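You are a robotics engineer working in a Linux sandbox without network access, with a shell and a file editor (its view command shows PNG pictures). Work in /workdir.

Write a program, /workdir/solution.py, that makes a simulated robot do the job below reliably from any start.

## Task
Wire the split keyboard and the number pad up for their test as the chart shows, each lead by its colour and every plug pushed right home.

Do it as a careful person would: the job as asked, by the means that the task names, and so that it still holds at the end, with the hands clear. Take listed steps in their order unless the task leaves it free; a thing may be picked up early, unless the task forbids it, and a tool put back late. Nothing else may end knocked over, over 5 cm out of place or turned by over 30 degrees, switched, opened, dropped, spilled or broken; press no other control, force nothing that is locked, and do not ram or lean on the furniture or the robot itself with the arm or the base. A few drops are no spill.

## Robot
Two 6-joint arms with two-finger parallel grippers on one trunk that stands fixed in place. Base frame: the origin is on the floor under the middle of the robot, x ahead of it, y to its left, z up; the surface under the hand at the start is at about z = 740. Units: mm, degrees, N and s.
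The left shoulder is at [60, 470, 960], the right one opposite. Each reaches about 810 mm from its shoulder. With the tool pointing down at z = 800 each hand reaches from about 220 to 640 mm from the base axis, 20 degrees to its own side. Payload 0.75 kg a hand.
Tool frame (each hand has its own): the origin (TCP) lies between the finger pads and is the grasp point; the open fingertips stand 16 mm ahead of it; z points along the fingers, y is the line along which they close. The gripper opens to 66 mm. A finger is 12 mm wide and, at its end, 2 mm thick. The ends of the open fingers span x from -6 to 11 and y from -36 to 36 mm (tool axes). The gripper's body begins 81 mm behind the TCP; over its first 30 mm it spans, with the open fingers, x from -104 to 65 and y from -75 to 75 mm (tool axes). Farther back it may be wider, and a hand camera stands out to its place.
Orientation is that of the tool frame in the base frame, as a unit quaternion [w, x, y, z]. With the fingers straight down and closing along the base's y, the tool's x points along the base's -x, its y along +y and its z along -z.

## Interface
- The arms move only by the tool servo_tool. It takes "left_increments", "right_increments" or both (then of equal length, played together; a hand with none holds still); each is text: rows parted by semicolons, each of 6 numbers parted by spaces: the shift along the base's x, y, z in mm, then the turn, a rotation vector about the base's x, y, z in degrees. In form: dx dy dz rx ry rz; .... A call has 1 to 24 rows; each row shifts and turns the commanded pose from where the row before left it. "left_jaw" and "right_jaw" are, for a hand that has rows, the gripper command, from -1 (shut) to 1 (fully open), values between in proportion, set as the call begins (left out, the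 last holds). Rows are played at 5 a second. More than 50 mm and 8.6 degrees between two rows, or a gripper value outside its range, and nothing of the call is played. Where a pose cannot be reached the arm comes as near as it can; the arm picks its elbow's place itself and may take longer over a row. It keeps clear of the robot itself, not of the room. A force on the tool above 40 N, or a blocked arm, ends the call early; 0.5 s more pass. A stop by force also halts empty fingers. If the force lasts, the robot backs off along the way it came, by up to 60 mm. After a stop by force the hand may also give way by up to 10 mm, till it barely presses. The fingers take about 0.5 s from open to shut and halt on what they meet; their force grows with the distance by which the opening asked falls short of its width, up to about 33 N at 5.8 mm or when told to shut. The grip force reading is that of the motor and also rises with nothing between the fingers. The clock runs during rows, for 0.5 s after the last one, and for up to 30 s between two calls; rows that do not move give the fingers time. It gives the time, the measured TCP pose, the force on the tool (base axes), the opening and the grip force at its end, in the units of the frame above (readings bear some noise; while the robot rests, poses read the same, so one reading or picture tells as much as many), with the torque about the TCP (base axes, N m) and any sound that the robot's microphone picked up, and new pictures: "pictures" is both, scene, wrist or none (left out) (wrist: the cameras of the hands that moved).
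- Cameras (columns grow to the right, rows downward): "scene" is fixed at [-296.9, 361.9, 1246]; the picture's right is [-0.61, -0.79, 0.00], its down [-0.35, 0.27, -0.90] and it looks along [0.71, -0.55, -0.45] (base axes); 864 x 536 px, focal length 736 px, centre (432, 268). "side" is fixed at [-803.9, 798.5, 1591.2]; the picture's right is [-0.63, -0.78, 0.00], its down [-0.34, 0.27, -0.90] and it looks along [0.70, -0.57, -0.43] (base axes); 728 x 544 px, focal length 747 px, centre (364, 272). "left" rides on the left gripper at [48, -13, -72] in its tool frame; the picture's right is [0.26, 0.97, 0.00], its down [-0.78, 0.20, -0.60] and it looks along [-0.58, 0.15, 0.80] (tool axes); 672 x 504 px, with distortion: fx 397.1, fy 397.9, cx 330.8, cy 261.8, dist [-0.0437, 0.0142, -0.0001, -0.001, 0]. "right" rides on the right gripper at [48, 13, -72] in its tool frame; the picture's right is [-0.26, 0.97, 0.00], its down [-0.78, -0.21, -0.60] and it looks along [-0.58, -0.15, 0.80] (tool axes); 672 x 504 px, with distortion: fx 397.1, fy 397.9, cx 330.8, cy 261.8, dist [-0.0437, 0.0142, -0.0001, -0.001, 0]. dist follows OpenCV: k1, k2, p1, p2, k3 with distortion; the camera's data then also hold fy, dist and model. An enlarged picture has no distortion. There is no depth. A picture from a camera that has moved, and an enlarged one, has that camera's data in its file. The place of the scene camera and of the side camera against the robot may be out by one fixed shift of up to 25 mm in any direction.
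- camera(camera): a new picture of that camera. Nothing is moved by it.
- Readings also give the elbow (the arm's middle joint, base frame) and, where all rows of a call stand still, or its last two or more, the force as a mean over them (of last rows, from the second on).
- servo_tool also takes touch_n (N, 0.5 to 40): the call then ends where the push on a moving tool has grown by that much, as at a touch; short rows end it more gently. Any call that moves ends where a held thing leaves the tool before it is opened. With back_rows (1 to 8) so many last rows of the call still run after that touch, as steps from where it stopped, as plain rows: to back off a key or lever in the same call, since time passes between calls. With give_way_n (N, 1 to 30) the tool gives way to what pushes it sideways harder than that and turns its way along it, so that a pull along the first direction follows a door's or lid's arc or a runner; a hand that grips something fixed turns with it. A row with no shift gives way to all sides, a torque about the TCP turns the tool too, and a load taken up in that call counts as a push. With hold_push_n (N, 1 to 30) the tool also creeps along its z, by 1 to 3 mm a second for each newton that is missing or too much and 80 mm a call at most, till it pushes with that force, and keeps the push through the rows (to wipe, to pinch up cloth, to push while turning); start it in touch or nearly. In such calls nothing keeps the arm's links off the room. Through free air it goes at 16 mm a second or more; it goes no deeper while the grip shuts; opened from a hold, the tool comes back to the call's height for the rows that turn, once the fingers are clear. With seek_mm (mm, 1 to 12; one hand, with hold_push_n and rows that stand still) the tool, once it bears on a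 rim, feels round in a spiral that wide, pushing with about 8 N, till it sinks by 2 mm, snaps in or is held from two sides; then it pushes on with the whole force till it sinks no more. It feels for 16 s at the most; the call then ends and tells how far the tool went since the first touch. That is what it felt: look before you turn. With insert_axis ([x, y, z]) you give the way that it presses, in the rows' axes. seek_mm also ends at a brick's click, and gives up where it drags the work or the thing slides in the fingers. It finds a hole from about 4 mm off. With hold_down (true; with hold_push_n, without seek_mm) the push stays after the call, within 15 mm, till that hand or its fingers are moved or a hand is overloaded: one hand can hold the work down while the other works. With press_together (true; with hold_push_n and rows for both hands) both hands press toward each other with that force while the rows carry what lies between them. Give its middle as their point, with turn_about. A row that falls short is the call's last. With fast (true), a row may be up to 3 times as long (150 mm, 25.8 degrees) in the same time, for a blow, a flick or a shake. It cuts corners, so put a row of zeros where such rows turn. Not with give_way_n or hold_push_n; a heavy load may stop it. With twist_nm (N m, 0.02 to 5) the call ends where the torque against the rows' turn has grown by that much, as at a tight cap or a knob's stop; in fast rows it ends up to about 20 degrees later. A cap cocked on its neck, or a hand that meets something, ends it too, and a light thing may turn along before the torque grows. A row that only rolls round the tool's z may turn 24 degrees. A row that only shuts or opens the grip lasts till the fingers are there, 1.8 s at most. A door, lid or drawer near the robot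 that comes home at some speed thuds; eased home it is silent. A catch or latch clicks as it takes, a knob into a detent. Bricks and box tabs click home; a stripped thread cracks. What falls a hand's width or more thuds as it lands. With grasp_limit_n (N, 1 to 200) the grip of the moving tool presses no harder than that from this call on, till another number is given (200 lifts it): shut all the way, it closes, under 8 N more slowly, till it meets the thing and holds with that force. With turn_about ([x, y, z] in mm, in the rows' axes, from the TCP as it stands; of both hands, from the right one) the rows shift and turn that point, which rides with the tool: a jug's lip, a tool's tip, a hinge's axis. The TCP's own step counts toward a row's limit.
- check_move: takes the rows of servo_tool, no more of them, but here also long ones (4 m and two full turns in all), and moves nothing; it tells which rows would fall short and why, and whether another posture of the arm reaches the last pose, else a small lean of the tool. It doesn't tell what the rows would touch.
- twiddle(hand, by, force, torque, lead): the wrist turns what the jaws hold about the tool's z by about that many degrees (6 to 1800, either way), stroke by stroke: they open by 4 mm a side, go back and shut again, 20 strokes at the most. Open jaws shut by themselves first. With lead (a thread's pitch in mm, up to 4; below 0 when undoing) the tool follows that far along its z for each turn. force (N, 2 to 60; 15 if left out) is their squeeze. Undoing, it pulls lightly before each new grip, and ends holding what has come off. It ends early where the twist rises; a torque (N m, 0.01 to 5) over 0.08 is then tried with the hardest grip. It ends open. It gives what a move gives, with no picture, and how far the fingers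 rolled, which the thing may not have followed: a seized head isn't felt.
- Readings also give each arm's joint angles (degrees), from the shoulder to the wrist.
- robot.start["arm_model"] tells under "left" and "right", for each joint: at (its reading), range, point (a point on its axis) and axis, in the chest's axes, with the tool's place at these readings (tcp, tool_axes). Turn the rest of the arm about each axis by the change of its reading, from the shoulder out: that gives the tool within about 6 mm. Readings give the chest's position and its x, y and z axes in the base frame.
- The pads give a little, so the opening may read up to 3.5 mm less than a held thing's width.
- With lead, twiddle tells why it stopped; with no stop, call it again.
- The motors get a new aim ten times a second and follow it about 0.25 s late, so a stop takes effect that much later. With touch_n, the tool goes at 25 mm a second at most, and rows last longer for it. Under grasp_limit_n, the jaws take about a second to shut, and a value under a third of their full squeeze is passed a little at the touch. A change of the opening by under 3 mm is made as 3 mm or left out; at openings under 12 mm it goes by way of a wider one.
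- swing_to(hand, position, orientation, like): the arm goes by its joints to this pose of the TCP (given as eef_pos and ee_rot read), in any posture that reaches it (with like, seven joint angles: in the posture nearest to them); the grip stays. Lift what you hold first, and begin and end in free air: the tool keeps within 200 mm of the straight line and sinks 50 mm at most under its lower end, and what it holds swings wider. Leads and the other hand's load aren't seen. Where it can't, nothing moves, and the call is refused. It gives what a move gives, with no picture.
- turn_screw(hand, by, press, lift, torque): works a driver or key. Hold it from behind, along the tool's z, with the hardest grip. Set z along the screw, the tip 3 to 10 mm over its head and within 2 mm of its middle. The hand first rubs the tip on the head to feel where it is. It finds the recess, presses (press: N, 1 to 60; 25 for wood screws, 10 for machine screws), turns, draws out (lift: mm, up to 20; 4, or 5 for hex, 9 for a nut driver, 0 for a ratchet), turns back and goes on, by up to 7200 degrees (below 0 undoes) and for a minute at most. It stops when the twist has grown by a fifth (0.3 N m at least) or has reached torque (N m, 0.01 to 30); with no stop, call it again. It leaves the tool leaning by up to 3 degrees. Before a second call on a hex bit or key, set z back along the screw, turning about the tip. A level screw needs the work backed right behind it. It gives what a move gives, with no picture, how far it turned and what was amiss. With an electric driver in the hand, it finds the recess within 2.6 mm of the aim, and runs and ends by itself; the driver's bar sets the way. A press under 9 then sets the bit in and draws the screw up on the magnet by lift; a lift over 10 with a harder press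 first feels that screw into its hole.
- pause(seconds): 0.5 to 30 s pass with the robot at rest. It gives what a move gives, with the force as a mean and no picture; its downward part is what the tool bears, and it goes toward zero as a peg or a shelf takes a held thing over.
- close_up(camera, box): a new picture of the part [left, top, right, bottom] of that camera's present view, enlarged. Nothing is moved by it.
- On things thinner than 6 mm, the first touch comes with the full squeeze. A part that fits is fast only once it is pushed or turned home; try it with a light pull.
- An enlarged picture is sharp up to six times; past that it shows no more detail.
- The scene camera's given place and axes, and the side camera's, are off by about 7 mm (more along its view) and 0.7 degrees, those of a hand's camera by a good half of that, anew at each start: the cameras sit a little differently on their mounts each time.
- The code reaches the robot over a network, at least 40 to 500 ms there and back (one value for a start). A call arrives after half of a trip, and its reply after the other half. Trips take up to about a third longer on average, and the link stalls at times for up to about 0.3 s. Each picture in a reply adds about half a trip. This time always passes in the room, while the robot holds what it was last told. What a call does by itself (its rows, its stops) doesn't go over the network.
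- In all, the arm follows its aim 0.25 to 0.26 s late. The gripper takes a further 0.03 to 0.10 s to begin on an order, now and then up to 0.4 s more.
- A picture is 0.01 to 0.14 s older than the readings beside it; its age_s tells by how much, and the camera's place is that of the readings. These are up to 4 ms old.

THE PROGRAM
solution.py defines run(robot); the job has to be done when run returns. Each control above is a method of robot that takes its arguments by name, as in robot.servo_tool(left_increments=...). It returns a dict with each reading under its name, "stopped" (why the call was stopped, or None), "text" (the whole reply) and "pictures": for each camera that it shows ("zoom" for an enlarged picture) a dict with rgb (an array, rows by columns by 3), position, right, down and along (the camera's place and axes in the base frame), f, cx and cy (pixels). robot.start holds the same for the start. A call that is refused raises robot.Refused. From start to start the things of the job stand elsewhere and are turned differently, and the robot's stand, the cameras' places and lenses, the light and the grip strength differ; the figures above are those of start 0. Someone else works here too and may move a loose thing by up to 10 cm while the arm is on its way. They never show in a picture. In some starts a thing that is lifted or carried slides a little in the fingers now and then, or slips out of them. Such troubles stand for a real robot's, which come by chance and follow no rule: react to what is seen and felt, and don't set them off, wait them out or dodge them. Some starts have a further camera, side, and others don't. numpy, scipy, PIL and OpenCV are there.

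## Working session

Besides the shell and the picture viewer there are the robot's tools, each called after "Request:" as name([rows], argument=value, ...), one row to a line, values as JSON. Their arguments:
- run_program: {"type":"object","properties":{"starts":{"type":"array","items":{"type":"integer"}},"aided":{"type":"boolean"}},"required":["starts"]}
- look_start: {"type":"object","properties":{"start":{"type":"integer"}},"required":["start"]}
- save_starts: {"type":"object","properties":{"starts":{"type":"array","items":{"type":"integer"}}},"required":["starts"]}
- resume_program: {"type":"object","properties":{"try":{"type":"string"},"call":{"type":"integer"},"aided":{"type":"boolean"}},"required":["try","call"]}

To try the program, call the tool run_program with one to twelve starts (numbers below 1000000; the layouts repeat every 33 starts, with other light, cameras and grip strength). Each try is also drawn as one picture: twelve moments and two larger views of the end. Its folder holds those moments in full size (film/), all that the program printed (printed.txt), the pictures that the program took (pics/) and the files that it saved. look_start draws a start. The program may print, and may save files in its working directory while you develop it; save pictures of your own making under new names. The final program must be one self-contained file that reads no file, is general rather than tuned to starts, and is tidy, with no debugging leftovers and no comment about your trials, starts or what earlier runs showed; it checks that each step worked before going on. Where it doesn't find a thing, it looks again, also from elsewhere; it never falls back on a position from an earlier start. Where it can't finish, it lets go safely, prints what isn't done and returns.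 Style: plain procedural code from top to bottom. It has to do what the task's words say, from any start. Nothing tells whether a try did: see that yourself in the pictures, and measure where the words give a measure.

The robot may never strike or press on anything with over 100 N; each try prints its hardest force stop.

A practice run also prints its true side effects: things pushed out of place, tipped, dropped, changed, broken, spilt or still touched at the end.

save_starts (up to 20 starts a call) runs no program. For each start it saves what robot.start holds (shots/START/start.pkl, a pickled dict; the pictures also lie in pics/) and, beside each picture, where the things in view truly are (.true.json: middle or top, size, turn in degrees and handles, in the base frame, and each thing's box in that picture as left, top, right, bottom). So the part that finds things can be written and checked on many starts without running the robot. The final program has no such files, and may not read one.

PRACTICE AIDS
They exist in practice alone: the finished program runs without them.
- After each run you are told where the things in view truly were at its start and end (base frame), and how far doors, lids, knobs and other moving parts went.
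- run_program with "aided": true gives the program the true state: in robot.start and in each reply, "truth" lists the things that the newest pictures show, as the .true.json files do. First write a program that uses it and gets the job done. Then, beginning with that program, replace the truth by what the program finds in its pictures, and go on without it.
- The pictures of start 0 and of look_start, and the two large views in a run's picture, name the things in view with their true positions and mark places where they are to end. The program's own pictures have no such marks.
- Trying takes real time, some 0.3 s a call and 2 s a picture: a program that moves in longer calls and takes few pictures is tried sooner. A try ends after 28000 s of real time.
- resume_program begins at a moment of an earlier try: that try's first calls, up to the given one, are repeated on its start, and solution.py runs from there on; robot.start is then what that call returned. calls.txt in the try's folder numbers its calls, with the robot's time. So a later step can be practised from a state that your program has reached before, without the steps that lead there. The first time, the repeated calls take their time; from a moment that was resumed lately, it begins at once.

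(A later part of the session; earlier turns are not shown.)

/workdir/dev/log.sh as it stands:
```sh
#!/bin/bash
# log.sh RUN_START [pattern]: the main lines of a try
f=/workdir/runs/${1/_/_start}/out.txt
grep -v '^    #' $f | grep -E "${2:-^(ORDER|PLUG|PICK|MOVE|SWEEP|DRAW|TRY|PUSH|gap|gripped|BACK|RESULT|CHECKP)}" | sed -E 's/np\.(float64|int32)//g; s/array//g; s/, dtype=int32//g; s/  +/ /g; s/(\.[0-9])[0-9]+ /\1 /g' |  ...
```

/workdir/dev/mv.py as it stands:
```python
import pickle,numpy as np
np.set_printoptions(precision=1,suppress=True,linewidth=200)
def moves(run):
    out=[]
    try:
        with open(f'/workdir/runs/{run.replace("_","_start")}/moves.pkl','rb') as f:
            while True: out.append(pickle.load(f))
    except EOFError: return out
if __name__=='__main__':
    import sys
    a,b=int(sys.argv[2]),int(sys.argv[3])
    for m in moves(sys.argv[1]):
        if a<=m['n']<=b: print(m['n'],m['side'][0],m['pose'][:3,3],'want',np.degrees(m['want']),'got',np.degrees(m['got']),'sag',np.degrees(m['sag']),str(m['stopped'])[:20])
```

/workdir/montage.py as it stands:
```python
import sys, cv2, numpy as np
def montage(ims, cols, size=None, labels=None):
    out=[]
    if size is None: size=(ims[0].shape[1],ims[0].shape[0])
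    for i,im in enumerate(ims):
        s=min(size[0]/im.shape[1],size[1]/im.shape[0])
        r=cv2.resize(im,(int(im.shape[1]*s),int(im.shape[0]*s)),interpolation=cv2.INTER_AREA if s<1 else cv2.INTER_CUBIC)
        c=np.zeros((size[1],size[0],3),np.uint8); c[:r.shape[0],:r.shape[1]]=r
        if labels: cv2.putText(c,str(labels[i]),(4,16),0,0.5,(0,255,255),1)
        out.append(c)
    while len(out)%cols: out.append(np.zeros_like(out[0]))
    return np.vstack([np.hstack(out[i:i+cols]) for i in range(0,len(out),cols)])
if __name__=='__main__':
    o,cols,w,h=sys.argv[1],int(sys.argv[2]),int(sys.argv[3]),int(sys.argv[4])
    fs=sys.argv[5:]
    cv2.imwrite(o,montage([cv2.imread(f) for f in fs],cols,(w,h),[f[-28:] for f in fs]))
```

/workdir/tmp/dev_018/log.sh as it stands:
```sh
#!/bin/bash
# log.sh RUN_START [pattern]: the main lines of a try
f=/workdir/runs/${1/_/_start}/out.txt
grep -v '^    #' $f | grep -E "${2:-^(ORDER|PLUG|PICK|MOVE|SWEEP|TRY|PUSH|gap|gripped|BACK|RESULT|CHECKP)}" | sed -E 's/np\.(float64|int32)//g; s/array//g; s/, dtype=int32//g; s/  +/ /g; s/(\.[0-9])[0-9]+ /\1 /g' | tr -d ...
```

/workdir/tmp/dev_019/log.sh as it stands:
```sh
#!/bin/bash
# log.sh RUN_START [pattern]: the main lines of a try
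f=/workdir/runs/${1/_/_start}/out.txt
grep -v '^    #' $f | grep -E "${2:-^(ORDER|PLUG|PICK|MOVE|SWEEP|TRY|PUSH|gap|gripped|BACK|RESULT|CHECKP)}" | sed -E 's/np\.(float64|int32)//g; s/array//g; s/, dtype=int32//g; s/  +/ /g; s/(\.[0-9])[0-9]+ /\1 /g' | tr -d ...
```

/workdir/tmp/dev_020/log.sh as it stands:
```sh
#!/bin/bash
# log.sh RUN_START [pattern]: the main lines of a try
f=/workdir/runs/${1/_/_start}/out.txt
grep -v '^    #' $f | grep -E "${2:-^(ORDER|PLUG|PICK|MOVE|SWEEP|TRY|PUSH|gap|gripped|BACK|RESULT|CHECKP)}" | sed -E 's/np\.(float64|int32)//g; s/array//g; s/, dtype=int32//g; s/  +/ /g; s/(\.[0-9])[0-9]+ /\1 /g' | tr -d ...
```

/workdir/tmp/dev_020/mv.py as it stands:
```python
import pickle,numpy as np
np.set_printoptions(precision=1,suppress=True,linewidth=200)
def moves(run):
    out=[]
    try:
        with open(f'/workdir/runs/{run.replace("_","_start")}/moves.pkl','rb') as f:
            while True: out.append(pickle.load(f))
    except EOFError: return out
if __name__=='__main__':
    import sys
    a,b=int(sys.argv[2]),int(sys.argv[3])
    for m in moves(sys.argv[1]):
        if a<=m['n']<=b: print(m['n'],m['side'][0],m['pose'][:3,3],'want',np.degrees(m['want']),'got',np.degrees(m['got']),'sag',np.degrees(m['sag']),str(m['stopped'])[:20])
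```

View /workdir/runs/022_start3/film.png

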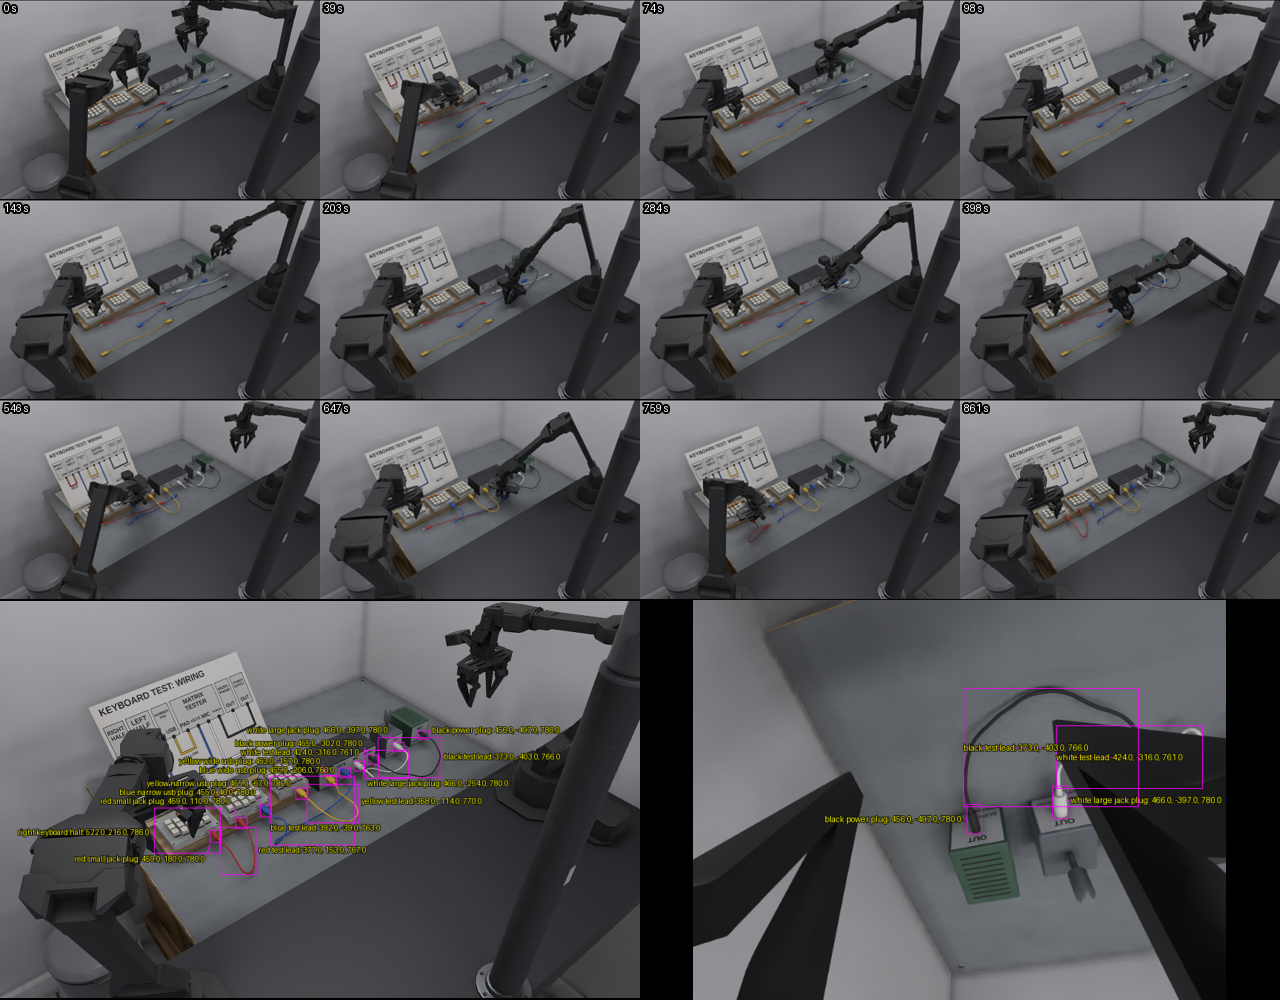

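```bash
cd /workdir; cat > dev/gaps.py <<'E'
import sys,re,glob,collections
for f in sorted(glob.glob('/workdir/runs/%s_start*/out.txt' % sys.argv[1])):
    G=collections.OrderedDict(); key=None
    for l in open(f):
        if l.startswith('CHECKPOINT'): key=' '.join(w[:5] for w in l.split()[2:4])
        if l.startswith('gap '):
            v=[float(x) for x in re.search(r'\[(.*?)\]',l).group(1).split()]
            G.setdefault(key,[]).append('%.1f'%v[0])
        if l.startswith('PUSH AGAIN'): G.setdefault(key,[]).append('P'+l.split()[-1][0])
        if l.startswith('TRY') and 'False' in l: G.setdefault(key,[]).append('F')
    print(f.split('/')[3], ' | '.join(k[:3]+k.split()[1][:2]+' '+','.join(v) for k,v in G.items()))
E
python dev/gaps.py '02[012]'; dev/log.sh 022_16 '^(ORDER|PLUG|PICK|MOVE|SWEEP|DRAW|PUSH|gripped.*False|BACK|CHECKP|TRY.*False)' 130 | head -90
```

```text
020_start0 blasu 2.7,2.6 | blate 2.0,1.7 | redri 0.3 | redle 0.6,-0.2 | blute 1.3,0.3 | blule 1.3 | whimi -0.6,-0.6 | white -0.0,F
020_start30 white -0.7,-1.1 | whimi -0.8,-0.6 | blasu 2.5,2.3 | blate 2.1,2.1 | redri -0.3,-0.3 | redle 0.9,0.7 | yelte 1.1,1.0 | yelnu 0.4,0.7 | blute 1.1,0.9 | blule 1.2,0.9
020_start4 white -0.1,-3.7,PF,-0.7,PF,-0.7 | whimi -0.1,-1.1,-1.0 | blule 2.3,0.6,0.5 | blute F,F,F,-7.9,1.3,0.9,0.9 | blasu 2.1,1.9,1.8 | blate 1.7,2.0,2.0 | redri -0.7,-1.1,-1.1 | redle 1.6,1.4,1.4 | yelte 1.4,1.4,1.3 | yelnu 1.6,0.9,0.8
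020_start9 whimi -0.3,-0.3 | white -0.2,-0.5 | blate 1.9,1.6 | blasu 2.3,2.5 | redri 0.2,-0.0 | redle 0.9,0.6 | yelte 1.0,1.0 | yelnu 2.4,1.6 | blute 1.1,1.4 | blule 2.6,1.1
021_start0 blasu 2.1,2.3 | blate 2.2,2.0 | redri -0.2,-0.5 | redle 0.8,0.4 | blute 1.3,1.1 | blule 2.0,1.1 | whimi 0.0,-0.1 | white -0.1,-0.4 | yelte 1.2,1.1 | yelnu 0.8,0.8
021_start1 blasu 1.9,1.7,1.7 | blate 1.7,1.7,1.7 | redle 0.6,0.4,0.2 | blule 1.8,1.6,0.2 | blute 1.2,1.2,1.1 | whimi 0.1,-1.6,-2.0 | yelte 1.1,1.1,F,F,F | yelnu 1.5,1.0 | redri -0.0,-0.2 | white -0.4,-0.4
021_start19 whimi -0.1,-0.1,-0.1 | white -0.8,-0.7,-0.8 | blasu 2.5,2.1,2.4 | blate 2.1,1.9,2.1 | redri 0.4 | redle 1.0 | yelte 1.2,1.0,1.4 | yelnu 1.6,1.6,1.7 | blute 1.1,1.0,0.7 | blule F,F,F,F,7.8,8.4
021_start5 white -0.3,-0.1 | whimi 0.1,-0.2 | blasu 2.0,2.1 | blate 1.8,1.6 | redri 0.5,0.5 | redle 0.7,0.8 | yelte 1.2,1.4 | yelnu 1.2,1.2 | blute 1.3,1.4 | blule 0.6,1.3
022_start1 blasu 2.1,2.1,1.9 | whimi -0.3,-0.1,-0.3 | white -0.3,-0.1,-0.2 | yelte 1.5,1.1,1.3 | yelnu 1.8,1.6,1.4 | blule 1.1,0.7,1.0 | blute 1.2,1.2,1.1 | redri -0.4,-0.2,-0.5 | redle 0.8,0.7,0.8 | blate 2.0,2.1
022_start15 blate 1.9,1.6 | blasu 2.2,2.1 | whimi -0.4,-0.2 | white -0.1,-0.1 | yelte 0.9,1.2 | yelnu 0.8,0.7 | blute 1.0,1.1 | blule 1.9,1.8 | redri -0.1,-0.1 | redle 0.6,0.7
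022_start16 blasu 2.3,2.1,2.0 | blate 1.8,1.9,1.9 | whimi -0.1,-0.1,-0.2 | white -0.4,-0.6,-0.5 | yelnu 0.7,0.6,0.6 | blute 0.8,0.9,1.0 | blule 0.7,-0.1,-0.2 | redri -0.1,-0.2,-0.1 | redle 1.2,1.2,1.2 | yelte 1.0,0.9
022_start19 blasu 2.5,1.9 | blate 2.0,1.9 | whimi -0.2,-0.3 | white -0.3,-0.3 | yelte 1.2,1.2 | yelnu 1.9,1.7 | blute 1.2,1.1 | blule 1.8,1.1 | redri 0.5,0.5 | redle 0.7,0.7
022_start3 blasu 2.2,2.1 | blate 1.4,1.6 | white -0.0,-0.2 | whimi 0.1,0.1 | yelte 1.1,-1.9 | yelnu 0.7,0.8 | blule 2.5,2.0 | blute 1.0,0.9 | redri 0.5,0.4 | redle 0.8,0.8
022_start31 blasu 1.9,1.8 | blate 1.6,1.7 | white -0.3,-0.3 | whimi -0.2,0.0 | yelte 1.1,1.5 | yelnu 1.5,0.6 | blule 1.7,0.7 | blute 1.2,1.1 | redri 0.2,0.2 | redle 0.8,0.9
ORDER [(black, supply, None), (black, tester, None), (white, microphone, None), (white, tester, None), (yellow, number pad, 158), 
CHECKPOINT 121 black supply
PLUG black power [ 391.2 -560.3 748.6 -8.1 9.2 -74.98] supply room 77.18
PICK right {17.0, 20.0, 0.0, 0.0, 11.9, 24.9, 0.0, 0.0}
CHECKPOINT 184 black tester
PLUG black power [ 301.0 -199.6 746.0 4.9 6.8 92.12] tester room 163.29
PICK right {17.0, 20.0, 0.0, 0.0, 11.9, 24.9, 0.0, 0.0}
CHECKPOINT 225 white microphone
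PLUG white large jack [ 433.3 -456.1 747.7 -2.6 -0.1 -88.47] microphone room 31.94
MOVE to [ 409.9 -435.5 747.2 0. 0. -45. ]
PICK right {17.0, 5.0, 15.0, 0.0, 14.8, 27.8, 0.0, 0.0}
PLUG white large jack [ 400.2 -445.4 747.1 -0.7 1.4 -58.28] microphone room 71.95
PICK right {17.0, 20.0, 0.0, 0.0, 14.8, 27.8, 0.0, 0.0}
CHECKPOINT 288 white tester
PLUG white large jack [ 414.4 -133.2 748.7 0.5 -1.1 92.71] tester room 49.80
MOVE to [ 355. -191.6 748.4 0. 0. 90. ]
PICK right {17.0, 5.0, -8.0, 0.0, 14.8, 27.8, 0.0, 0.0}
PLUG white large jack [ 341.6 -180.9 749.0 -1.0 -3.9 111.99] tester room 117.99
PICK right {17.0, 20.0, 0.0, 0.0, 14.8, 27.8, 0.0, 0.0}
CHECKPOINT 350 yellow number pad
PLUG yellow narrow usb [303.7 89.0 742.3 -1.2 -3.3 107.1 ] number pad room 143.35
MOVE to [355. 68.3 742.1 0. 0. 90. ]
PICK left {17.0, 20.0, 0.0, 0.0, 15.0, 28.0, 0.0, 0.0}
DRAW [305.3 73.4 823.9 ] [306.0 148.7 825.33] 157.59
PLUG yellow narrow usb [348.7 80.8 741.3 -13.6 10.7 109.94] number pad room 97.66
MOVE to [325. 68.3 744.8 0. 0. 90. ]
PICK left {17.0, 5.0, 0.0, 0.0, 15.0, 28.0, 0.0, 0.0}
PLUG yellow narrow usb [307.9 74.2 746.7 -1.4 1.3 128.76] number pad room 134.48
PICK right {17.0, 20.0, 0.0, 0.0, 15.0, 28.0, 0.0, 0.0}
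CHECKPOINT 434 yellow tester
PLUG yellow wide usb [ 384.0 -162.0 744.3 -0.7 -2.0 -77.85] tester room 83.80
MOVE to [ 342.9 -179.3 743.8 0. 0. -77.85]
PICK right {17.0, 5.0, 0.0, 0.0, 16.0, 29.0, 0.0, 0.0}
PLUG yellow wide usb [ 344.2 -179.3 746.6 -12.6 11.1 -78.39] tester room 123.34
PICK right {17.0, 20.0, 0.0, 0.0, 16.0, 29.0, 0.0, 0.0}
gripped 16.7 False [-13.8 1.5 16.2 -20.5 19.7 3.43]
PLUG yellow wide usb [ 342.6 -180.0 746.9 -13.1 11.8 -78.95] tester room 124.71
MOVE to [ 312.5 -179.4 747.0 0. 0. -79.43]
PICK right {39.0, 20.0, 0.0, 0.0, 5.5, 18.5, 0.0, 0.0}
PLUG yellow wide usb [ 312.4 -179.5 745.7 -7.3 10.5 -88.31] tester room 152.73
PICK right {17.0, 20.0, 0.0, 0.0, 16.0, 29.0, 0.0, 0.0}
gripped 17.3 False [-10.6 0.4 14.8 -29.6 20.3 5.12]
PLUG yellow wide usb [ 310.5 -181.1 745.9 -8.6 12.4 -90.66] tester room 154.04
MOVE to [ 310. -219.6 746.5 0. 0. -90. ]
PICK right {39.0, 20.0, 0.0, 0.0, 5.5, 18.5, 0.0, 0.0}
PLUG yellow wide usb [ 307.7 -218.9 746.7 -5.4 8.8 -92.59] tester room 156.39
PICK right {17.0, 20.0, 0.0, 0.0, 16.0, 29.0, 0.0, 0.0}
gripped 17.3 False [-11.5 0.2 14.8 -31. 20.4 4.61]
PLUG yellow wide usb [ 306.6 -219.4 747.1 -6.6 8.5 -94.58] tester room 157.02
MOVE to [ 325. -259.6 747.3 0. 0. -90. ]
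PICK right {39.0, 20.0, 0.0, 0.0, 5.5, 18.5, 0.0, 0.0}
PLUG yellow wide usb [ 324.4 -257.2 746.7 -10.9 11.4 -90.31] tester room 140.18
PICK right {17.0, 20.0, 0.0, 0.0, 16.0, 29.0, 0.0, 0.0}
gripped 17.3 False [-12.5 0.4 15.6 -26.1 20.3 4.15]
PLUG yellow wide usb [ 324.0 -256.8 746.6 -11.5 12.3 -91.26] tester room 140.41
MOVE to [ 295. -219.6 746.7 0. 0. -90. ]
PICK right {39.0, 20.0, 0.0, 0.0, 5.5, 18.5, 0.0, 0.0}
CHECKPOINT 584 blue tester
PLUG blue wide usb [ 256.7 -223.1 744.2 -0.0 -1.2 -90.95] tester room 207.89
PICK right {17.0, 20.0, 0.0, 0.0, 16.0, 29.0, 0.0, 0.0}
CHECKPOINT 625 blue left half
PLUG blue narrow usb [280.8 212.9 742.6 -0.6 -2.1 95.12] left half room 182.78
PICK left {17.0, 25.0, 0.0, 0.0, 15.0, 28.0, 0.0, 0.0}
CHECKPOINT 696 red right half
PLUG red small jack [466.9 288.1 745.2 -0.3 -0.8 77.28] right half room 1.02
SWEEP left 40 -1 behind 34 room 5.4 length 64.58
PLUG red small jack [405.3 294.3 744.9 0.9 1.3 89.94] right half room 59.53
MOVE to [355.0 248.3 745.0 0. 0. 89.95]
PICK left {17.0, 5.0, 0.0, 0.0, 10.9, 23.9, 0.0, 0.0}
DRAW [401.9 278.1 826.74] [380.6 403.8 829.26] 410.55
PLUG red small jack [349.6 254.4 744.7 -9.6 3.6 109.08] right half room 110.71
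PICK left {17.0, 20.0, 0.0, 0.0, 10.9, 23.9, 0.0, 0.0}
PLUG red small jack [322.9 259.5 743.4 -0.4 0.6 87.09] right half room 142.64
PICK left {17.0, 20.0, 0.0, 0.0, 10.9, 23.9, 0.0, 0.0}
CHECKPOINT 808 red left half
PLUG red small jack [ 373.7 79.8 742.4 2.2 -2.9 -153.29] left half room 64.98
MOVE to [355. 80.3 742.7 0. 0. -90. ]
PICK left {39.0, -10.0, 0.0, 0.0, 5.5, 18.5, 0.0, 0.0}
PLUG red small jack [ 353.6 75.6 748.0 -4.6 -2.6 -101.79] left half room 94.68
MOVE to [325. 100.3 746.8 0. 0. -90. ]
PICK left {17.0, 5.0, 0.0, 0.0, 10.9, 23.9, 0.0, 0.0}
PLUG red small jack [323.5 100.1 744.2 8.0 6.8 -83.52] left half room 129.16
PICK left {17.0, 20.0, 0.0, 0.0, 10.9, 23.9, 0.0, 0.0}
CHECKPOINT 889 black supply
CHECKPOINT 893 black tester
CHECKPOINT 896 white microphone
CHECKPOINT 899 white tester
CHECKPOINT 902 yellow number pad
CHECKPOINT 905 yellow tester
PLUG yellow wide usb [ 289.2 -220.6 747.1 -10.8 13.0 -100.09] tester room 172.98
```

```bash
cd /workdir; dev/log.sh 022_16 '^(PLUG|PICK|MOVE|SWEEP|DRAW|PUSH|gripped|BACK|CHECKP|TRY|held|put)' 130 | sed -n '/CHECKPOINT 905/,/CHECKPOINT 9[5-9]/p'; python dev/mv.py 022_16 440 475 | cut -c1-170; cat dev/view.py | head -30
```

```text
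CHECKPOINT 905 yellow tester
PLUG yellow wide usb [ 289.2 -220.6 747.1 -10.8 13.0 -100.09] tester room 172.98
PICK right {17.0, 20.0, 0.0, 0.0, 16.0, 29.0, 0.0, 0.0}
gripped 15.0 True [-10.5 1.1 16.8 -17.6 20.9 3.24]
held [-9.5 0.4 18.3 1.0 19.8 1.32] 0.73
held [-9.7 0.2 18.5 1.0 19.4 0.72] 0.75
held [-9.6 0.2 18.5 1.0 19.4 0.59] 0.76
TRY wide usb tester right 20 home True [ 9.8 -0.3 0.55]
CHECKPOINT 946 blue tester
CHECKPOINT 949 blue left half
CHECKPOINT 953 red right half
441 r [ 377.6 -133.3  788.1] want [ 48.5  37.5  88.1  -4.7  57.3 128.9] got [ 48.6  37.7  87.7  -5.2  58.3 128.9] sag [  88.4 -155.  -316.     0.4    1.3    0.4] None
443 r [ 381.6 -151.2  771.3] want [ 47.   37.7  91.2  -5.   54.1 128.2] got [ 46.6  37.7  91.8  -5.2  53.3 128.5] sag [  52.8  -58.5 -248.     0.4    1.3    0.1] None
444 r [ 381.  -149.2  772.8] want [ 47.   37.7  91.2  -5.   54.1 128.2] got [ 46.8  37.7  91.4  -5.2  53.8 128.4] sag [  34.7  -23.9 -229.1    0.5    1.3   -0. ] None
445 r [ 381.3 -146.8  756.1] want [ 47.   40.2  91.2  -5.2  51.5 128.4] got [ 47.   40.   91.   -5.2  51.9 128.3] sag [  34.7  -23.9 -229.1    0.5    1.3   -0. ] None
446 r [ 380.9 -147.3  756.3] want [ 47.   39.9  91.   -5.2  51.9 128.3] got [ 47.   40.   90.9  -5.2  52.2 128.4] sag [  34.7  -23.9 -229.1    0.5    1.3   -0. ] None
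448 r [ 381.7 -146.6  826. ] want [ 47.   32.   89.9  -4.6  61.  127.5] got [ 46.9  32.2  89.4  -4.6  61.3 127.4] sag [  -9.7  -76.2 -265.5    0.5    1.3   -0. ] None
449 r [ 340.1 -163.9  769.8] want [ 49.4  32.4 102.2  -5.3  48.5 130.8] got [ 49.4  32.7 102.   -5.2  48.4 130.7] sag [  19.5 -137.9 -190.9    0.5    1.3    0.2] None
450 r [ 340.3 -164.5  765.8] want [ 49.4  33.3 102.2  -5.3  47.6 131. ] got [ 49.4  33.2 102.2  -5.3  47.6 130.5] sag [  19.5 -137.9 -190.9    0.5    1.3    0.2] None
451 r [ 340.9 -163.1  761.7] want [ 49.4  34.  102.2  -5.4  46.9 131. ] got [ 49.4  33.7 102.3  -5.4  46.6 131.1] sag [  19.5 -137.9 -190.9    0.5    1.3    0.2] None
452 r [ 339.6 -164.8  756.2] want [ 49.4  34.7 102.2  -5.5  46.2 131.1] got [ 49.4  34.4 102.3  -5.3  46.4 130.9] sag [  19.5 -137.9 -190.9    0.5    1.3    0.2] None
453 r [ 340.  -164.5  756.1] want [ 49.4  35.4 102.2  -5.5  45.6 131.2] got [ 49.4  34.5 102.2  -5.4  46.5 131.1] sag [  19.5 -137.9 -190.9    0.5    1.3    0.2] None
454 r [ 339.9 -164.8  758.2] want [ 49.4  34.3 102.2  -5.4  46.7 131.1] got [ 49.4  34.2 102.1  -5.4  46.9 131.1] sag [  19.5 -137.9 -190.9    0.5    1.3    0.2] None
455 r [ 339.9 -164.8  758.1] want [ 49.4  34.2 102.1  -5.4  46.9 131.1] got [ 49.4  34.2 102.2  -5.4  46.7 131.1] sag [  19.5 -137.9 -190.9    0.5    1.3    0.2] None
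457 r [ 337.4 -145.8  836.2] want [ 51.4  26.9  97.1  -4.4  59.3 131.8] got [ 51.   26.5  97.2  -3.8  59.3 131.2] sag [ -41.4 -118.4 -320.3    0.4    0.8    0. ] None
458 r [ 334.3 -164.1  883.6] want [43.  24.1 91.8 10.5 75.4 39.2] got [42.9 24.4 91.7 11.1 75.4 39.2] sag [ -68.4 -149.8 -238.4    0.8    0.3   -0.4] None
461 r [ 336.8 -147.9  790.9] want [ 55.9  38.   88.9 -15.1  68.1 142.2] got [ 56.1  38.3  88.8 -15.7  68.7 142.4] sag [  57.7 -133.  -208.5    0.9    1.2    0.1] None
463 r [ 343.7 -162.   779.3] want [ 54.5  38.2  92.1 -15.8  64.7 142.5] got [ 54.1  38.3  91.4 -15.8  65.4 142.3] sag [ -19.  -127.6 -254.3    0.8    1.3   -0.1] None
464 r [ 342.3 -162.4  776.6] want [ 54.5  38.2  92.1 -15.8  64.7 142.5] got [ 54.2  38.3  92.  -15.7  64.5 142.4] sag [ -65.9 -109.5 -237.9    0.8    1.2   -0.1] None
465 r [ 339.6 -161.5  757.7] want [ 54.5  40.8  92.  -16.1  62.3 143.2] got [ 54.6  40.7  92.  -16.2  62.5 143.2] sag [ -65.9 -109.5 -237.9    0.8    1.2   -0.1] None
466 r [ 339.6 -161.7  758.2] want [ 54.6  40.6  92.  -16.2  62.6 143.2] got [ 54.6  40.7  91.8 -16.1  62.9 143.1] sag [ -65.9 -109.5 -237.9    0.8    1.2   -0.1] None
468 r [ 338.6 -162.3  758.7] want [ 54.6  40.6  92.  -15.9  62.8 142.8] got [ 54.6  40.7  91.8 -15.9  63.2 142.8] sag [ -65.9 -109.5 -237.9    0.8    1.2   -0.1] None
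470 r [ 335.2 -142.1  834.3] want [ 56.3  34.2  86.6 -14.2  74.5 141. ] got [ 56.3  34.3  86.2 -14.   75.2 140.4] sag [ -47.  -107.8 -285.2    0.6    1.4    0.2] None
471 r [ 333.8 -164.2  883.7] want [42.8 24.3 91.6 10.5 75.5 39.1] got [42.9 24.7 91.4 11.2 75.9 39.3] sag [  29.4 -149.7 -211.4    0.7    0.4   -0.3] None
474 r [ 334.6 -142.1  790.2] want [ 56.6  38.8  87.3 -14.7  69.1 143.1] got [ 56.7  39.   87.5 -15.3  69.5 143.4] sag [ 135.5  -46.9 -124.1    0.8    1.4    0. ] None
"""view.py RUN n1,n2,.. [cols] [w] : pictures with overlays"""
import sys,pickle; sys.path.insert(0,'/workdir/dev'); sys.path.insert(0,'/workdir')
from job import *
from montage import montage
def load(run,n):
    import os
    while not os.path.exists(f'/workdir/runs/{run}/v/{n:04d}.pkl'): n+=1
    m=pickle.load(open(f'/workdir/runs/{run}/v/{n:04d}.pkl','rb')); rgb=cv2.imread(f'/workdir/runs/{run}/v/{n:04d}.png')[:,:,::-1].copy()
    rgb=rgb.astype(np.float32); m.update(rgb=rgb,soft=cv2.GaussianBlur(rgb,(0,0),1.0),grey=rgb.mean(2),clear=np.ones(rgb.shape[:2],np.float32))
    return hiding(m,[place(m['hand'],f) for f in both_fingers(FINGER,m['width'])],0.4)
def marks(run):
    out=[]
    try:
        with open(f'/workdir/runs/{run}/marks.pkl','rb') as f:
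            while True: out.append(pickle.load(f))
    except (EOFError,FileNotFoundError): return out
def line(im,pts,c,closed=True): cv2.polylines(im,[np.int32(np.reshape(pts,(-1,2))*16)],closed,c,1,cv2.LINE_AA,4)
def overlay(v,ms,gain=1.4):
    im=np.clip(v['rgb'][:,:,::-1]*gain,0,255).astype(np.uint8).copy()
    for n,tag,d in ms:
        if n!=v['n']: continue
        if tag=='plug':
            for part in plug_parts(d['kind']): line(im,cv2.convexHull(pixels(v,place(d['pose'],part)).astype(np.float32)),(0,255,0))
            if d.get('hidden'):
                for f in both_fingers(FINGER,v['width']): line(im,cv2.convexHull(pixels(v,place(v['hand'],f)).astype(np.float32)),(255,128,0))
        if tag=='face':
            cs=d.get('centres',[])
            for c in d.get('shown',[]): cv2.circle(im,tuple(np.int32(pixels(v,place(d['pose'],c)))),6,(0,0,255),1)
            for c in cs: cv2.circle(im,tuple(np.int32(pixels(v,place(d['pose'],c)))),3,(0,255,255),-1)
        if tag=='points':
```

```bash
cd /workdir; python dev/view.py 022_16:439,459,460,462,475,479 3 560
```

```text
(no output)
```

View /workdir/tmp/m.png

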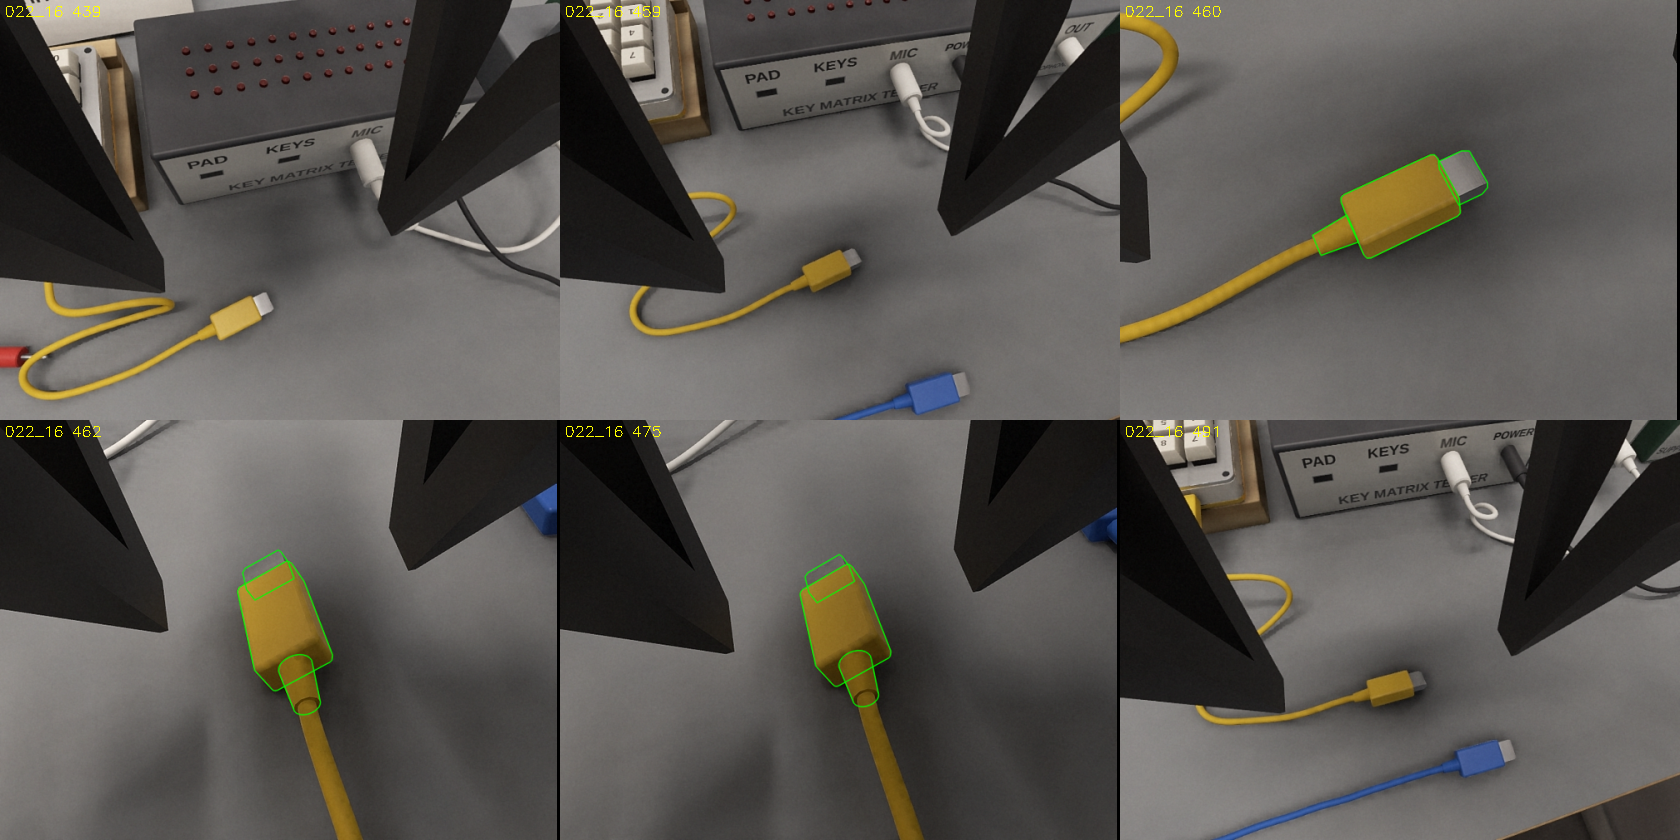

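```bash
cd /workdir; sed -i "s/G.setdefault(key,\[\]).append('%.1f'%v\[0\])/G.setdefault(key,[]).append('%.1f'%(v[0]+float(sys.argv[2])*v[2]))/" dev/gaps.py; python dev/gaps.py '02[012]' 0.9;  for s in 1 19 31 15; do echo == $s; dev/log.sh 022_$s '^(ORDER|MOVE|SWEEP|DRAW|PUSH|gripped.*False|BACK|CHECKP|TRY.*False)' 200 | awk '/^CHECKP/{printf "\n%s %s %s: ", $2,$3,$4; next} {printf "%s; ", ($1=="SWEEP"||$1=="ORDER"||$1=="TRY")?$0:$1}' | grep -v ': $'; echo; done
```

```text
020_start0 blasu 1.0,0.6 | blate 1.7,2.2 | redri 0.7 | redle 0.6,0.0 | blute 0.3,-0.7 | blule 0.6 | whimi 0.0,0.1 | white 0.0,F
020_start30 white 0.4,0.4 | whimi 0.1,0.2 | blasu 1.6,1.4 | blate 1.5,1.3 | redri 0.9,0.9 | redle 0.7,0.4 | yelte 0.4,0.6 | yelnu 0.3,0.4 | blute 0.6,0.4 | blule 0.4,0.6
020_start4 white 0.5,-2.6,PF,0.3,PF,0.5 | whimi 0.3,-0.4,-0.3 | blule 1.5,0.2,0.2 | blute F,F,F,-8.1,0.5,0.3,0.3 | blasu 1.0,1.1,0.9 | blate 1.3,1.5,1.4 | redri -0.6,-1.0,-1.0 | redle 1.9,1.8,1.8 | yelte 0.5,0.6,0.7 | yelnu 0.7,0.5,0.5
020_start9 whimi 0.3,0.3 | white 0.6,0.5 | blate 1.7,1.4 | blasu 1.2,1.3 | redri 1.3,1.2 | redle 0.7,0.6 | yelte 0.2,0.4 | yelnu 1.1,0.9 | blute 0.3,0.4 | blule 1.2,0.8
021_start0 blasu 0.5,1.8 | blate 1.6,1.3 | redri 0.9,0.4 | redle 0.6,0.2 | blute 0.4,0.2 | blule 0.5,0.1 | whimi 0.5,0.4 | white 0.7,0.6 | yelte 0.5,0.4 | yelnu 0.4,0.3
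021_start1 blasu 1.2,1.3,1.2 | blate 1.5,1.5,1.5 | redle 0.2,-0.1,-0.1 | blule 0.9,0.8,-0.1 | blute 0.4,0.4,0.4 | whimi 0.5,-1.0,-1.3 | yelte 0.2,0.3,F,F,F | yelnu 0.7,0.4 | redri 0.9,0.9 | white 0.5,0.6
021_start19 whimi 0.4,0.4,0.4 | white 0.4,0.4,0.4 | blasu 1.2,1.2,1.3 | blate 1.5,1.5,1.5 | redri 0.8 | redle 0.5 | yelte 0.4,0.4,0.4 | yelnu 0.8,0.8,0.8 | blute 0.4,0.2,0.2 | blule F,F,F,F,6.3,8.2
021_start5 white 0.5,0.5 | whimi 0.5,0.4 | blasu 1.3,1.3 | blate 1.4,1.5 | redri 0.6,0.6 | redle 0.6,0.3 | yelte 0.4,0.5 | yelnu 0.5,0.5 | blute 0.5,0.6 | blule 0.4,0.6
022_start1 blasu 1.2,1.3,1.2 | whimi 0.2,0.3,0.2 | white 0.5,0.6,0.6 | yelte 0.4,0.2,0.1 | yelnu 0.7,0.7,0.6 | blule 0.8,0.4,0.6 | blute 0.4,0.4,0.4 | redri 0.7,0.7,0.4 | redle 0.4,0.4,0.3 | blate 1.5,1.5
022_start15 blate 1.3,1.3 | blasu 1.3,1.3 | whimi 0.2,0.2 | white 0.6,0.7 | yelte 0.3,0.4 | yelnu 0.5,0.5 | blute 0.5,0.5 | blule 0.7,0.8 | redri 0.8,0.8 | redle 0.4,0.4
022_start16 blasu 1.4,1.4,1.5 | blate 1.5,1.6,1.7 | whimi 0.5,0.4,0.4 | white 0.7,0.6,0.7 | yelnu 0.5,0.4,0.4 | blute 0.5,0.4,0.5 | blule 0.9,-0.6,-0.6 | redri 0.2,0.1,0.1 | redle 1.7,1.7,1.7 | yelte 0.6,0.5
022_start19 blasu 1.4,1.1 | blate 1.8,1.1 | whimi 0.4,0.3 | white 0.6,0.6 | yelte 0.4,0.4 | yelnu 0.8,0.7 | blute 0.3,0.4 | blule 0.7,0.5 | redri 0.8,0.6 | redle 0.5,0.4
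022_start3 blasu 1.4,1.2 | blate 1.5,1.6 | white 0.7,0.5 | whimi 0.4,0.4 | yelte 0.2,-2.6 | yelnu 0.4,0.4 | blule 0.9,0.7 | blute 0.3,0.2 | redri 0.8,0.8 | redle 0.7,0.7
022_start31 blasu 1.2,1.2 | blate 1.4,1.3 | white 0.6,0.6 | whimi 0.5,0.5 | yelte 0.2,0.3 | yelnu 0.7,0.4 | blule 1.2,0.4 | blute 0.5,0.5 | redri 0.5,0.5 | redle 1.5,1.5
== 1
ORDER [(black, supply, None), (black, tester, None), (white, microphone, None), (white, tester, None), (yellow, tester, None), (yellow, number pad, None), (blue, left half, 281), (blue, tester, None),; 
119 black supply: MOVE; 
249 white microphone: MOVE; 
441 blue left: DRAW; 
527 red right: SWEEP left 40 -1 behind 180 room 12.7 length 57.25; MOVE; DRAW; 

== 19
ORDER [(black, supply, None), (black, tester, None), (white, microphone, None), (white, tester, None), (yellow, tester, None), (yellow, number pad, None), (blue, tester, None), (blue, left half, None); 
122 black supply: MOVE; 
224 white microphone: MOVE; 
286 white tester: MOVE; MOVE; MOVE; 
384 yellow tester: MOVE; 
445 yellow number: MOVE; 
597 red right: MOVE; DRAW; 
657 red left: MOVE; 

== 31
ORDER [(black, supply, None), (black, tester, None), (white, tester, -145), (white, microphone, None), (yellow, tester, None), (yellow, number pad, None), (blue, left half, 233), (blue, tester, None),; 
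206 white tester: DRAW; 
249 white microphone: MOVE; 
311 yellow tester: MOVE; 
371 yellow number: MOVE; 
448 blue left: MOVE; DRAW; MOVE; MOVE; MOVE; 
585 blue tester: MOVE; 
646 red right: MOVE; DRAW; 
703 red left: MOVE; MOVE; MOVE; MOVE; SWEEP left 40 -1 behind 34 room 20.7 length 49.26; MOVE; MOVE; 

== 15
ORDER [(black, tester, None), (black, supply, None), (white, microphone, None), (white, tester, None), (yellow, tester, None), (yellow, number pad, None), (blue, tester, None), (blue, left half, None); 
116 black tester: MOVE; 
177 black supply: MOVE; 
236 white microphone: MOVE; BACK; 
515 red right: SWEEP left 40 -1 behind 62 room 4.5 length 65.46; SWEEP left 40 -1 behind 90 room 8.1 length 61.84; DRAW; 
```

```bash
cd /workdir; dev/log.sh 022_31 '^(PLUG|PICK|MOVE|SWEEP|DRAW|PUSH|gripped|BACK|CHECKP|TRY|put|socket)' 130 | sed -n '/^socket/p;/CHECKPOINT 448/,/CHECKPOINT 8[2-9]/p' | cut -c1-110;  dev/log.sh 022_19 '^(PLUG|PICK|MOVE|SWEEP|DRAW|PUSH|gripped|BACK|CHECKP|TRY|put)' 130 | sed -n '/CHECKPOINT 286/,/CHECKPOINT 384/p'
```

```text
socket right half LINK left 20 0 [525.6 166.0 782.2 0.1 -0.0 -0.86] 5 w0.1 m0.0 s0.0 T[572.0, 166.0, 786.0]/91
socket left half LINK left 25 -6 [504.3 22.6 779.3 -0.5 -0.1 -0.79] 7 w0.3 w0.3 m0.0 m0.1 s0.2 s0.4 T[554.0, 2
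socket left half USB right 30 0 [509.6 15.9 781.8 -0.5 -0.1 0.3 ] 7 w0.3 w0.2 m0.0 m0.1 s0.2 s0.3 T[554.0, 25.
socket number pad USB right 20 0 [ 525.5 -107.6 782. 0.0 -0.2 -0. ] 5 w0.1 m0.0 s0.1 s0.1 T[573.0, -101.0, 786
socket tester PAD right 20 0 [ 523.0 -286.6 782.8 0.2 -0.3 0.07] 41 w0.3 w0.5 w0.2 w0.4 w0.4 w0.2 m0.1 m0.1 m0
socket tester KEYS right 20 0 [ 521.7 -287.1 781.9 -0.0 -0.1 -0.42] 41 w0.0 w0.6 w0.9 w0.3 w0.5 w0.7 w0.7 m0.1
socket tester MIC right 20 0 [ 521.4 -287.2 781.9 -0.2 -0.4 -0.14] 42 w0.1 w0.4 w0.4 w0.4 w0.2 w0.2 w0.2 m0.3 
socket tester POWER right 20 0 [ 520.5 -287.1 781.8 -0.1 -0.1 0.18] 38 w0.2 w0.4 w0.1 w0.5 w0.0 w0.4 m0.2 m0.1
socket microphone OUT right 20 -6 [ 519.8 -453.9 782.1 -0.0 -0.1 -0.03] 17 w0.0 w0.1 m0.2 c0.1 c0.0 c0.1 c0.0 
socket supply OUT right 20 0 [ 518.5 -553.6 782.0 -0.0 -0.2 -0.02] 15 w0.0 w0.2 m0.3 c0.1 c0.1 c0.1 c0.0 
CHECKPOINT 448 blue left half
PLUG blue narrow usb [340.0 134.2 745.5 -1.1 -2.7 86.62] left half room 181.41
MOVE to [370.8 86.9 745.3 0. 0. 86.62]
PICK left {17.0, 20.0, 0.0, 0.0, 15.0, 28.0, 0.0, 0.0}
gripped 13.9 True [-12.0 1.2 20.6 1.2 19.5 -0.11]
DRAW [338.1 117.5 826.15] [338.0 226.0 829.44] 232.82
put -1 [2.1 1.4 1.8 ]
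PLUG blue narrow usb [366.0 83.8 741.7 -16.0 20.2 126.81] left half room 134.94
MOVE to [355. 107.0 746.2 0. 0. 90. ]
PICK right {17.0, 20.0, -8.0, 0.0, 15.0, 28.0, 0.0, 0.0}
gripped 13.9 True [-10.9 -1.5 22.9 8.8 48.9 0.51]
put -1 [3.0 1.0 5.46]
PLUG blue narrow usb [360.7 105.8 748.7 -5.9 15.5 144.36] left half room 148.40
MOVE to [340. 87.0 750.6 0. 0. 90. ]
PICK left {17.0, 20.0, 0.0, 180.0, 15.0, 28.0, 0.0, 0.0}
gripped 13.9 True [ 20.7 -2. 13.7 20.9 -18.1 -171.05]
put -6 [ 1.4 -1.4 0.1 ]
PLUG blue narrow usb [329.7 63.6 752.1 -1.0 0.3 175.6 ] left half room 165.89
MOVE to [349.9 42.9 752.2 0. 0. 45. ]
PICK left {17.0, 20.0, 0.0, 180.0, 15.0, 28.0, 0.0, 0.0}
gripped 13.9 True [ 18.9 0.1 4.4 21.6 -2.7 178.22]
put -6 [ 1.4 -0.8 -1.37]
PLUG blue narrow usb [370.1 23.7 746.7 -0.3 -1.7 -14.03] left half room 153.00
PICK right {17.0, 30.0, 0.0, 0.0, 15.0, 24.5, -1.8, 5.5}
gripped 14.2 True [-6.3 0.7 23. -2.1 29.3 0.4 ]
TRY narrow usb left half right 30 home True [ 6.3 -1.2 0.83]
CHECKPOINT 585 blue tester
PLUG blue wide usb [ 328.2 -226.0 746.1 -0.8 0.3 -138.22] tester room 181.93
MOVE to [ 370. -260.9 746.0 0. 0. -90. ]
PICK right {17.0, 5.0, -8.0, 0.0, 16.0, 29.0, 0.0, 0.0}
gripped 14.8 True [-12.2 -2.2 15.1 6.5 7.3 0.18]
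put -6 [0.1 0.1 0.29]
PLUG blue wide usb [ 369.7 -257.7 745.4 0.1 2.0 -92.74] tester room 150.21
PICK right {17.0, 20.0, 0.0, 0.0, 16.0, 29.0, 0.0, 0.0}
gripped 14.8 True [-13.4 0.2 18.7 -1.9 22.1 0.42]
TRY wide usb tester right 20 home True [ 9.6 -0.4 0.3 ]
CHECKPOINT 646 red right half
PLUG red small jack [440.4 198.3 746.6 -1.3 -0.0 102.54] right half room 77.16
MOVE to [439.9 222.9 746.9 0. 0. 45. ]
PICK left {17.0, 5.0, 0.0, 0.0, 10.9, 23.9, 0.0, 0.0}
gripped 9.6 True [-11.5 -0.8 13.2 -1.1 6.8 0.08]
DRAW [441.5 185.8 826.12] [437.5 358.6 827.72] 363.91
put -1 [ 0.2 -1.3 2.76]
PLUG red small jack [441.1 210.3 747.5 1.1 3.2 21.79] right half room 92.47
PICK left {17.0, 20.0, 0.0, 0.0, 10.9, 20.4, -1.8, 6.0}
gripped 9.6 True [-13.5 2.4 21.4 2.2 26.8 -0.42]
TRY small jack right half left 20 home True [13.6 -0.0 0.87]
CHECKPOINT 703 red left half
PLUG red small jack [487.7 49.7 747.8 -1.0 0.1 -91.81] left half room 21.39
MOVE to [400. 19.0 747.7 0. 0. -90. ]
PICK left {39.0, -10.0, 8.0, 0.0, 5.5, 18.5, 0.0, 0.0}
PLUG red small jack [487.4 49.5 748.7 -0.1 -2.1 -91.9 ] left half room 21.62
MOVE to [400. 19.0 748.4 0. 0. -90. ]
PICK left {39.0, -10.0, 8.0, 0.0, 5.5, 18.5, 0.0, 0.0}
PLUG red small jack [487.5 49.6 747.8 -0.9 -0.6 -91.82] left half room 21.55
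MOVE to [370. 59.0 747.5 0. 0. -90. ]
PICK left {39.0, -10.0, 8.0, 0.0, 5.5, 18.5, 0.0, 0.0}
PLUG red small jack [487.7 49.7 747.7 -1.6 0.2 -91.81] left half room 21.35
MOVE to [400. 19.0 747.5 0. 0. -90. ]
PICK left {39.0, -10.0, 8.0, 0.0, 5.5, 18.5, 0.0, 0.0}
PLUG red small jack [487.7 49.7 748.2 -1.0 -0.5 -91.88] left half room 21.39
SWEEP left 40 -1 behind 34 room 20.7 length 49.26
PLUG red small jack [ 418.6 68.5 745.7 3.7 0.4 -147.6 ] left half room 79.14
MOVE to [385. 79.0 746.3 0. 0. -90. ]
PICK left {17.0, -10.0, 0.0, 0.0, 10.9, 23.9, 0.0, 0.0}
gripped 9.6 True [-14.1 -1.3 11.0 0.4 -4.8 0.2 ]
put -6 [0.2 0.7 0.53]
PLUG red small jack [ 377.8 85.5 747.1 0.1 -1.2 -121.85] left half room 124.29
MOVE to [355. 39.0 747. 0. 0. -90. ]
PICK left {17.0, 5.0, 0.0, 0.0, 10.9, 23.9, 0.0, 0.0}
gripped 9.6 True [-13.4 -1.9 11.9 -0.5 5.4 0.05]
put -6 [ 0.4 -0.1 0.48]
PLUG red small jack [ 347.7 47.9 746.2 2.7 0.2 -131.41] left half room 152.56
PICK left {17.0, 25.0, 0.0, 0.0, 10.9, 23.9, 0.0, 0.0}
gripped 9.3 True [-11.9 1.1 19.2 1.7 24.7 -0.15]
TRY small jack left half left 25 home True [16.5 0.4 1.6 ]
CHECKPOINT 821 black supply
CHECKPOINT 286 white tester
PLUG white large jack [ 430.4 -125.1 748.9 0.1 -1.0 79.04] tester room 40.33
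MOVE to [ 342.6 -210.7 748.7 0. 0. 79.04]
PICK right {17.0, 20.0, -8.0, 0.0, 14.8, 27.8, 0.0, 0.0}
gripped 13.4 True [-12.7 -2.4 17.8 7.6 19.9 -1.45]
put -6 [0.6 0.9 0.03]
PLUG white large jack [ 346.2 -209.2 749.9 -1.5 -2.0 49.9 ] tester room 130.86
MOVE to [ 379.0 -233.8 749.6 0. 0. 49.88]
PICK right {17.0, 5.0, 0.0, 0.0, 14.8, 27.8, 0.0, 0.0}
gripped 13.6 True [-13.9 0.5 9.2 -2.7 7.1 -0.11]
put -6 [-1.3 0.3 -2.42]
PLUG white large jack [ 383.9 -234.7 750.3 0.4 -1.4 32.73] tester room 95.94
MOVE to [ 366.7 -196.9 749.9 0. 0. 32.73]
PICK right {17.0, 5.0, 0.0, 0.0, 14.8, 27.8, 0.0, 0.0}
gripped 13.6 True [-13.4 -1.1 9.7 -0.7 6.1 0.16]
put -6 [ 0. -0.7 -2.74]
PLUG white large jack [ 362.7 -191.1 749.1 3.5 0.0 48.37] tester room 114.67
PICK right {17.0, 20.0, 0.0, 0.0, 14.8, 27.8, 0.0, 0.0}
gripped 13.4 True [-14.0 -0.7 16. 3.2 20.5 -1.76]
TRY large jack tester right 20 home True [30.2 0.7 1.16]
CHECKPOINT 384 yellow tester
```

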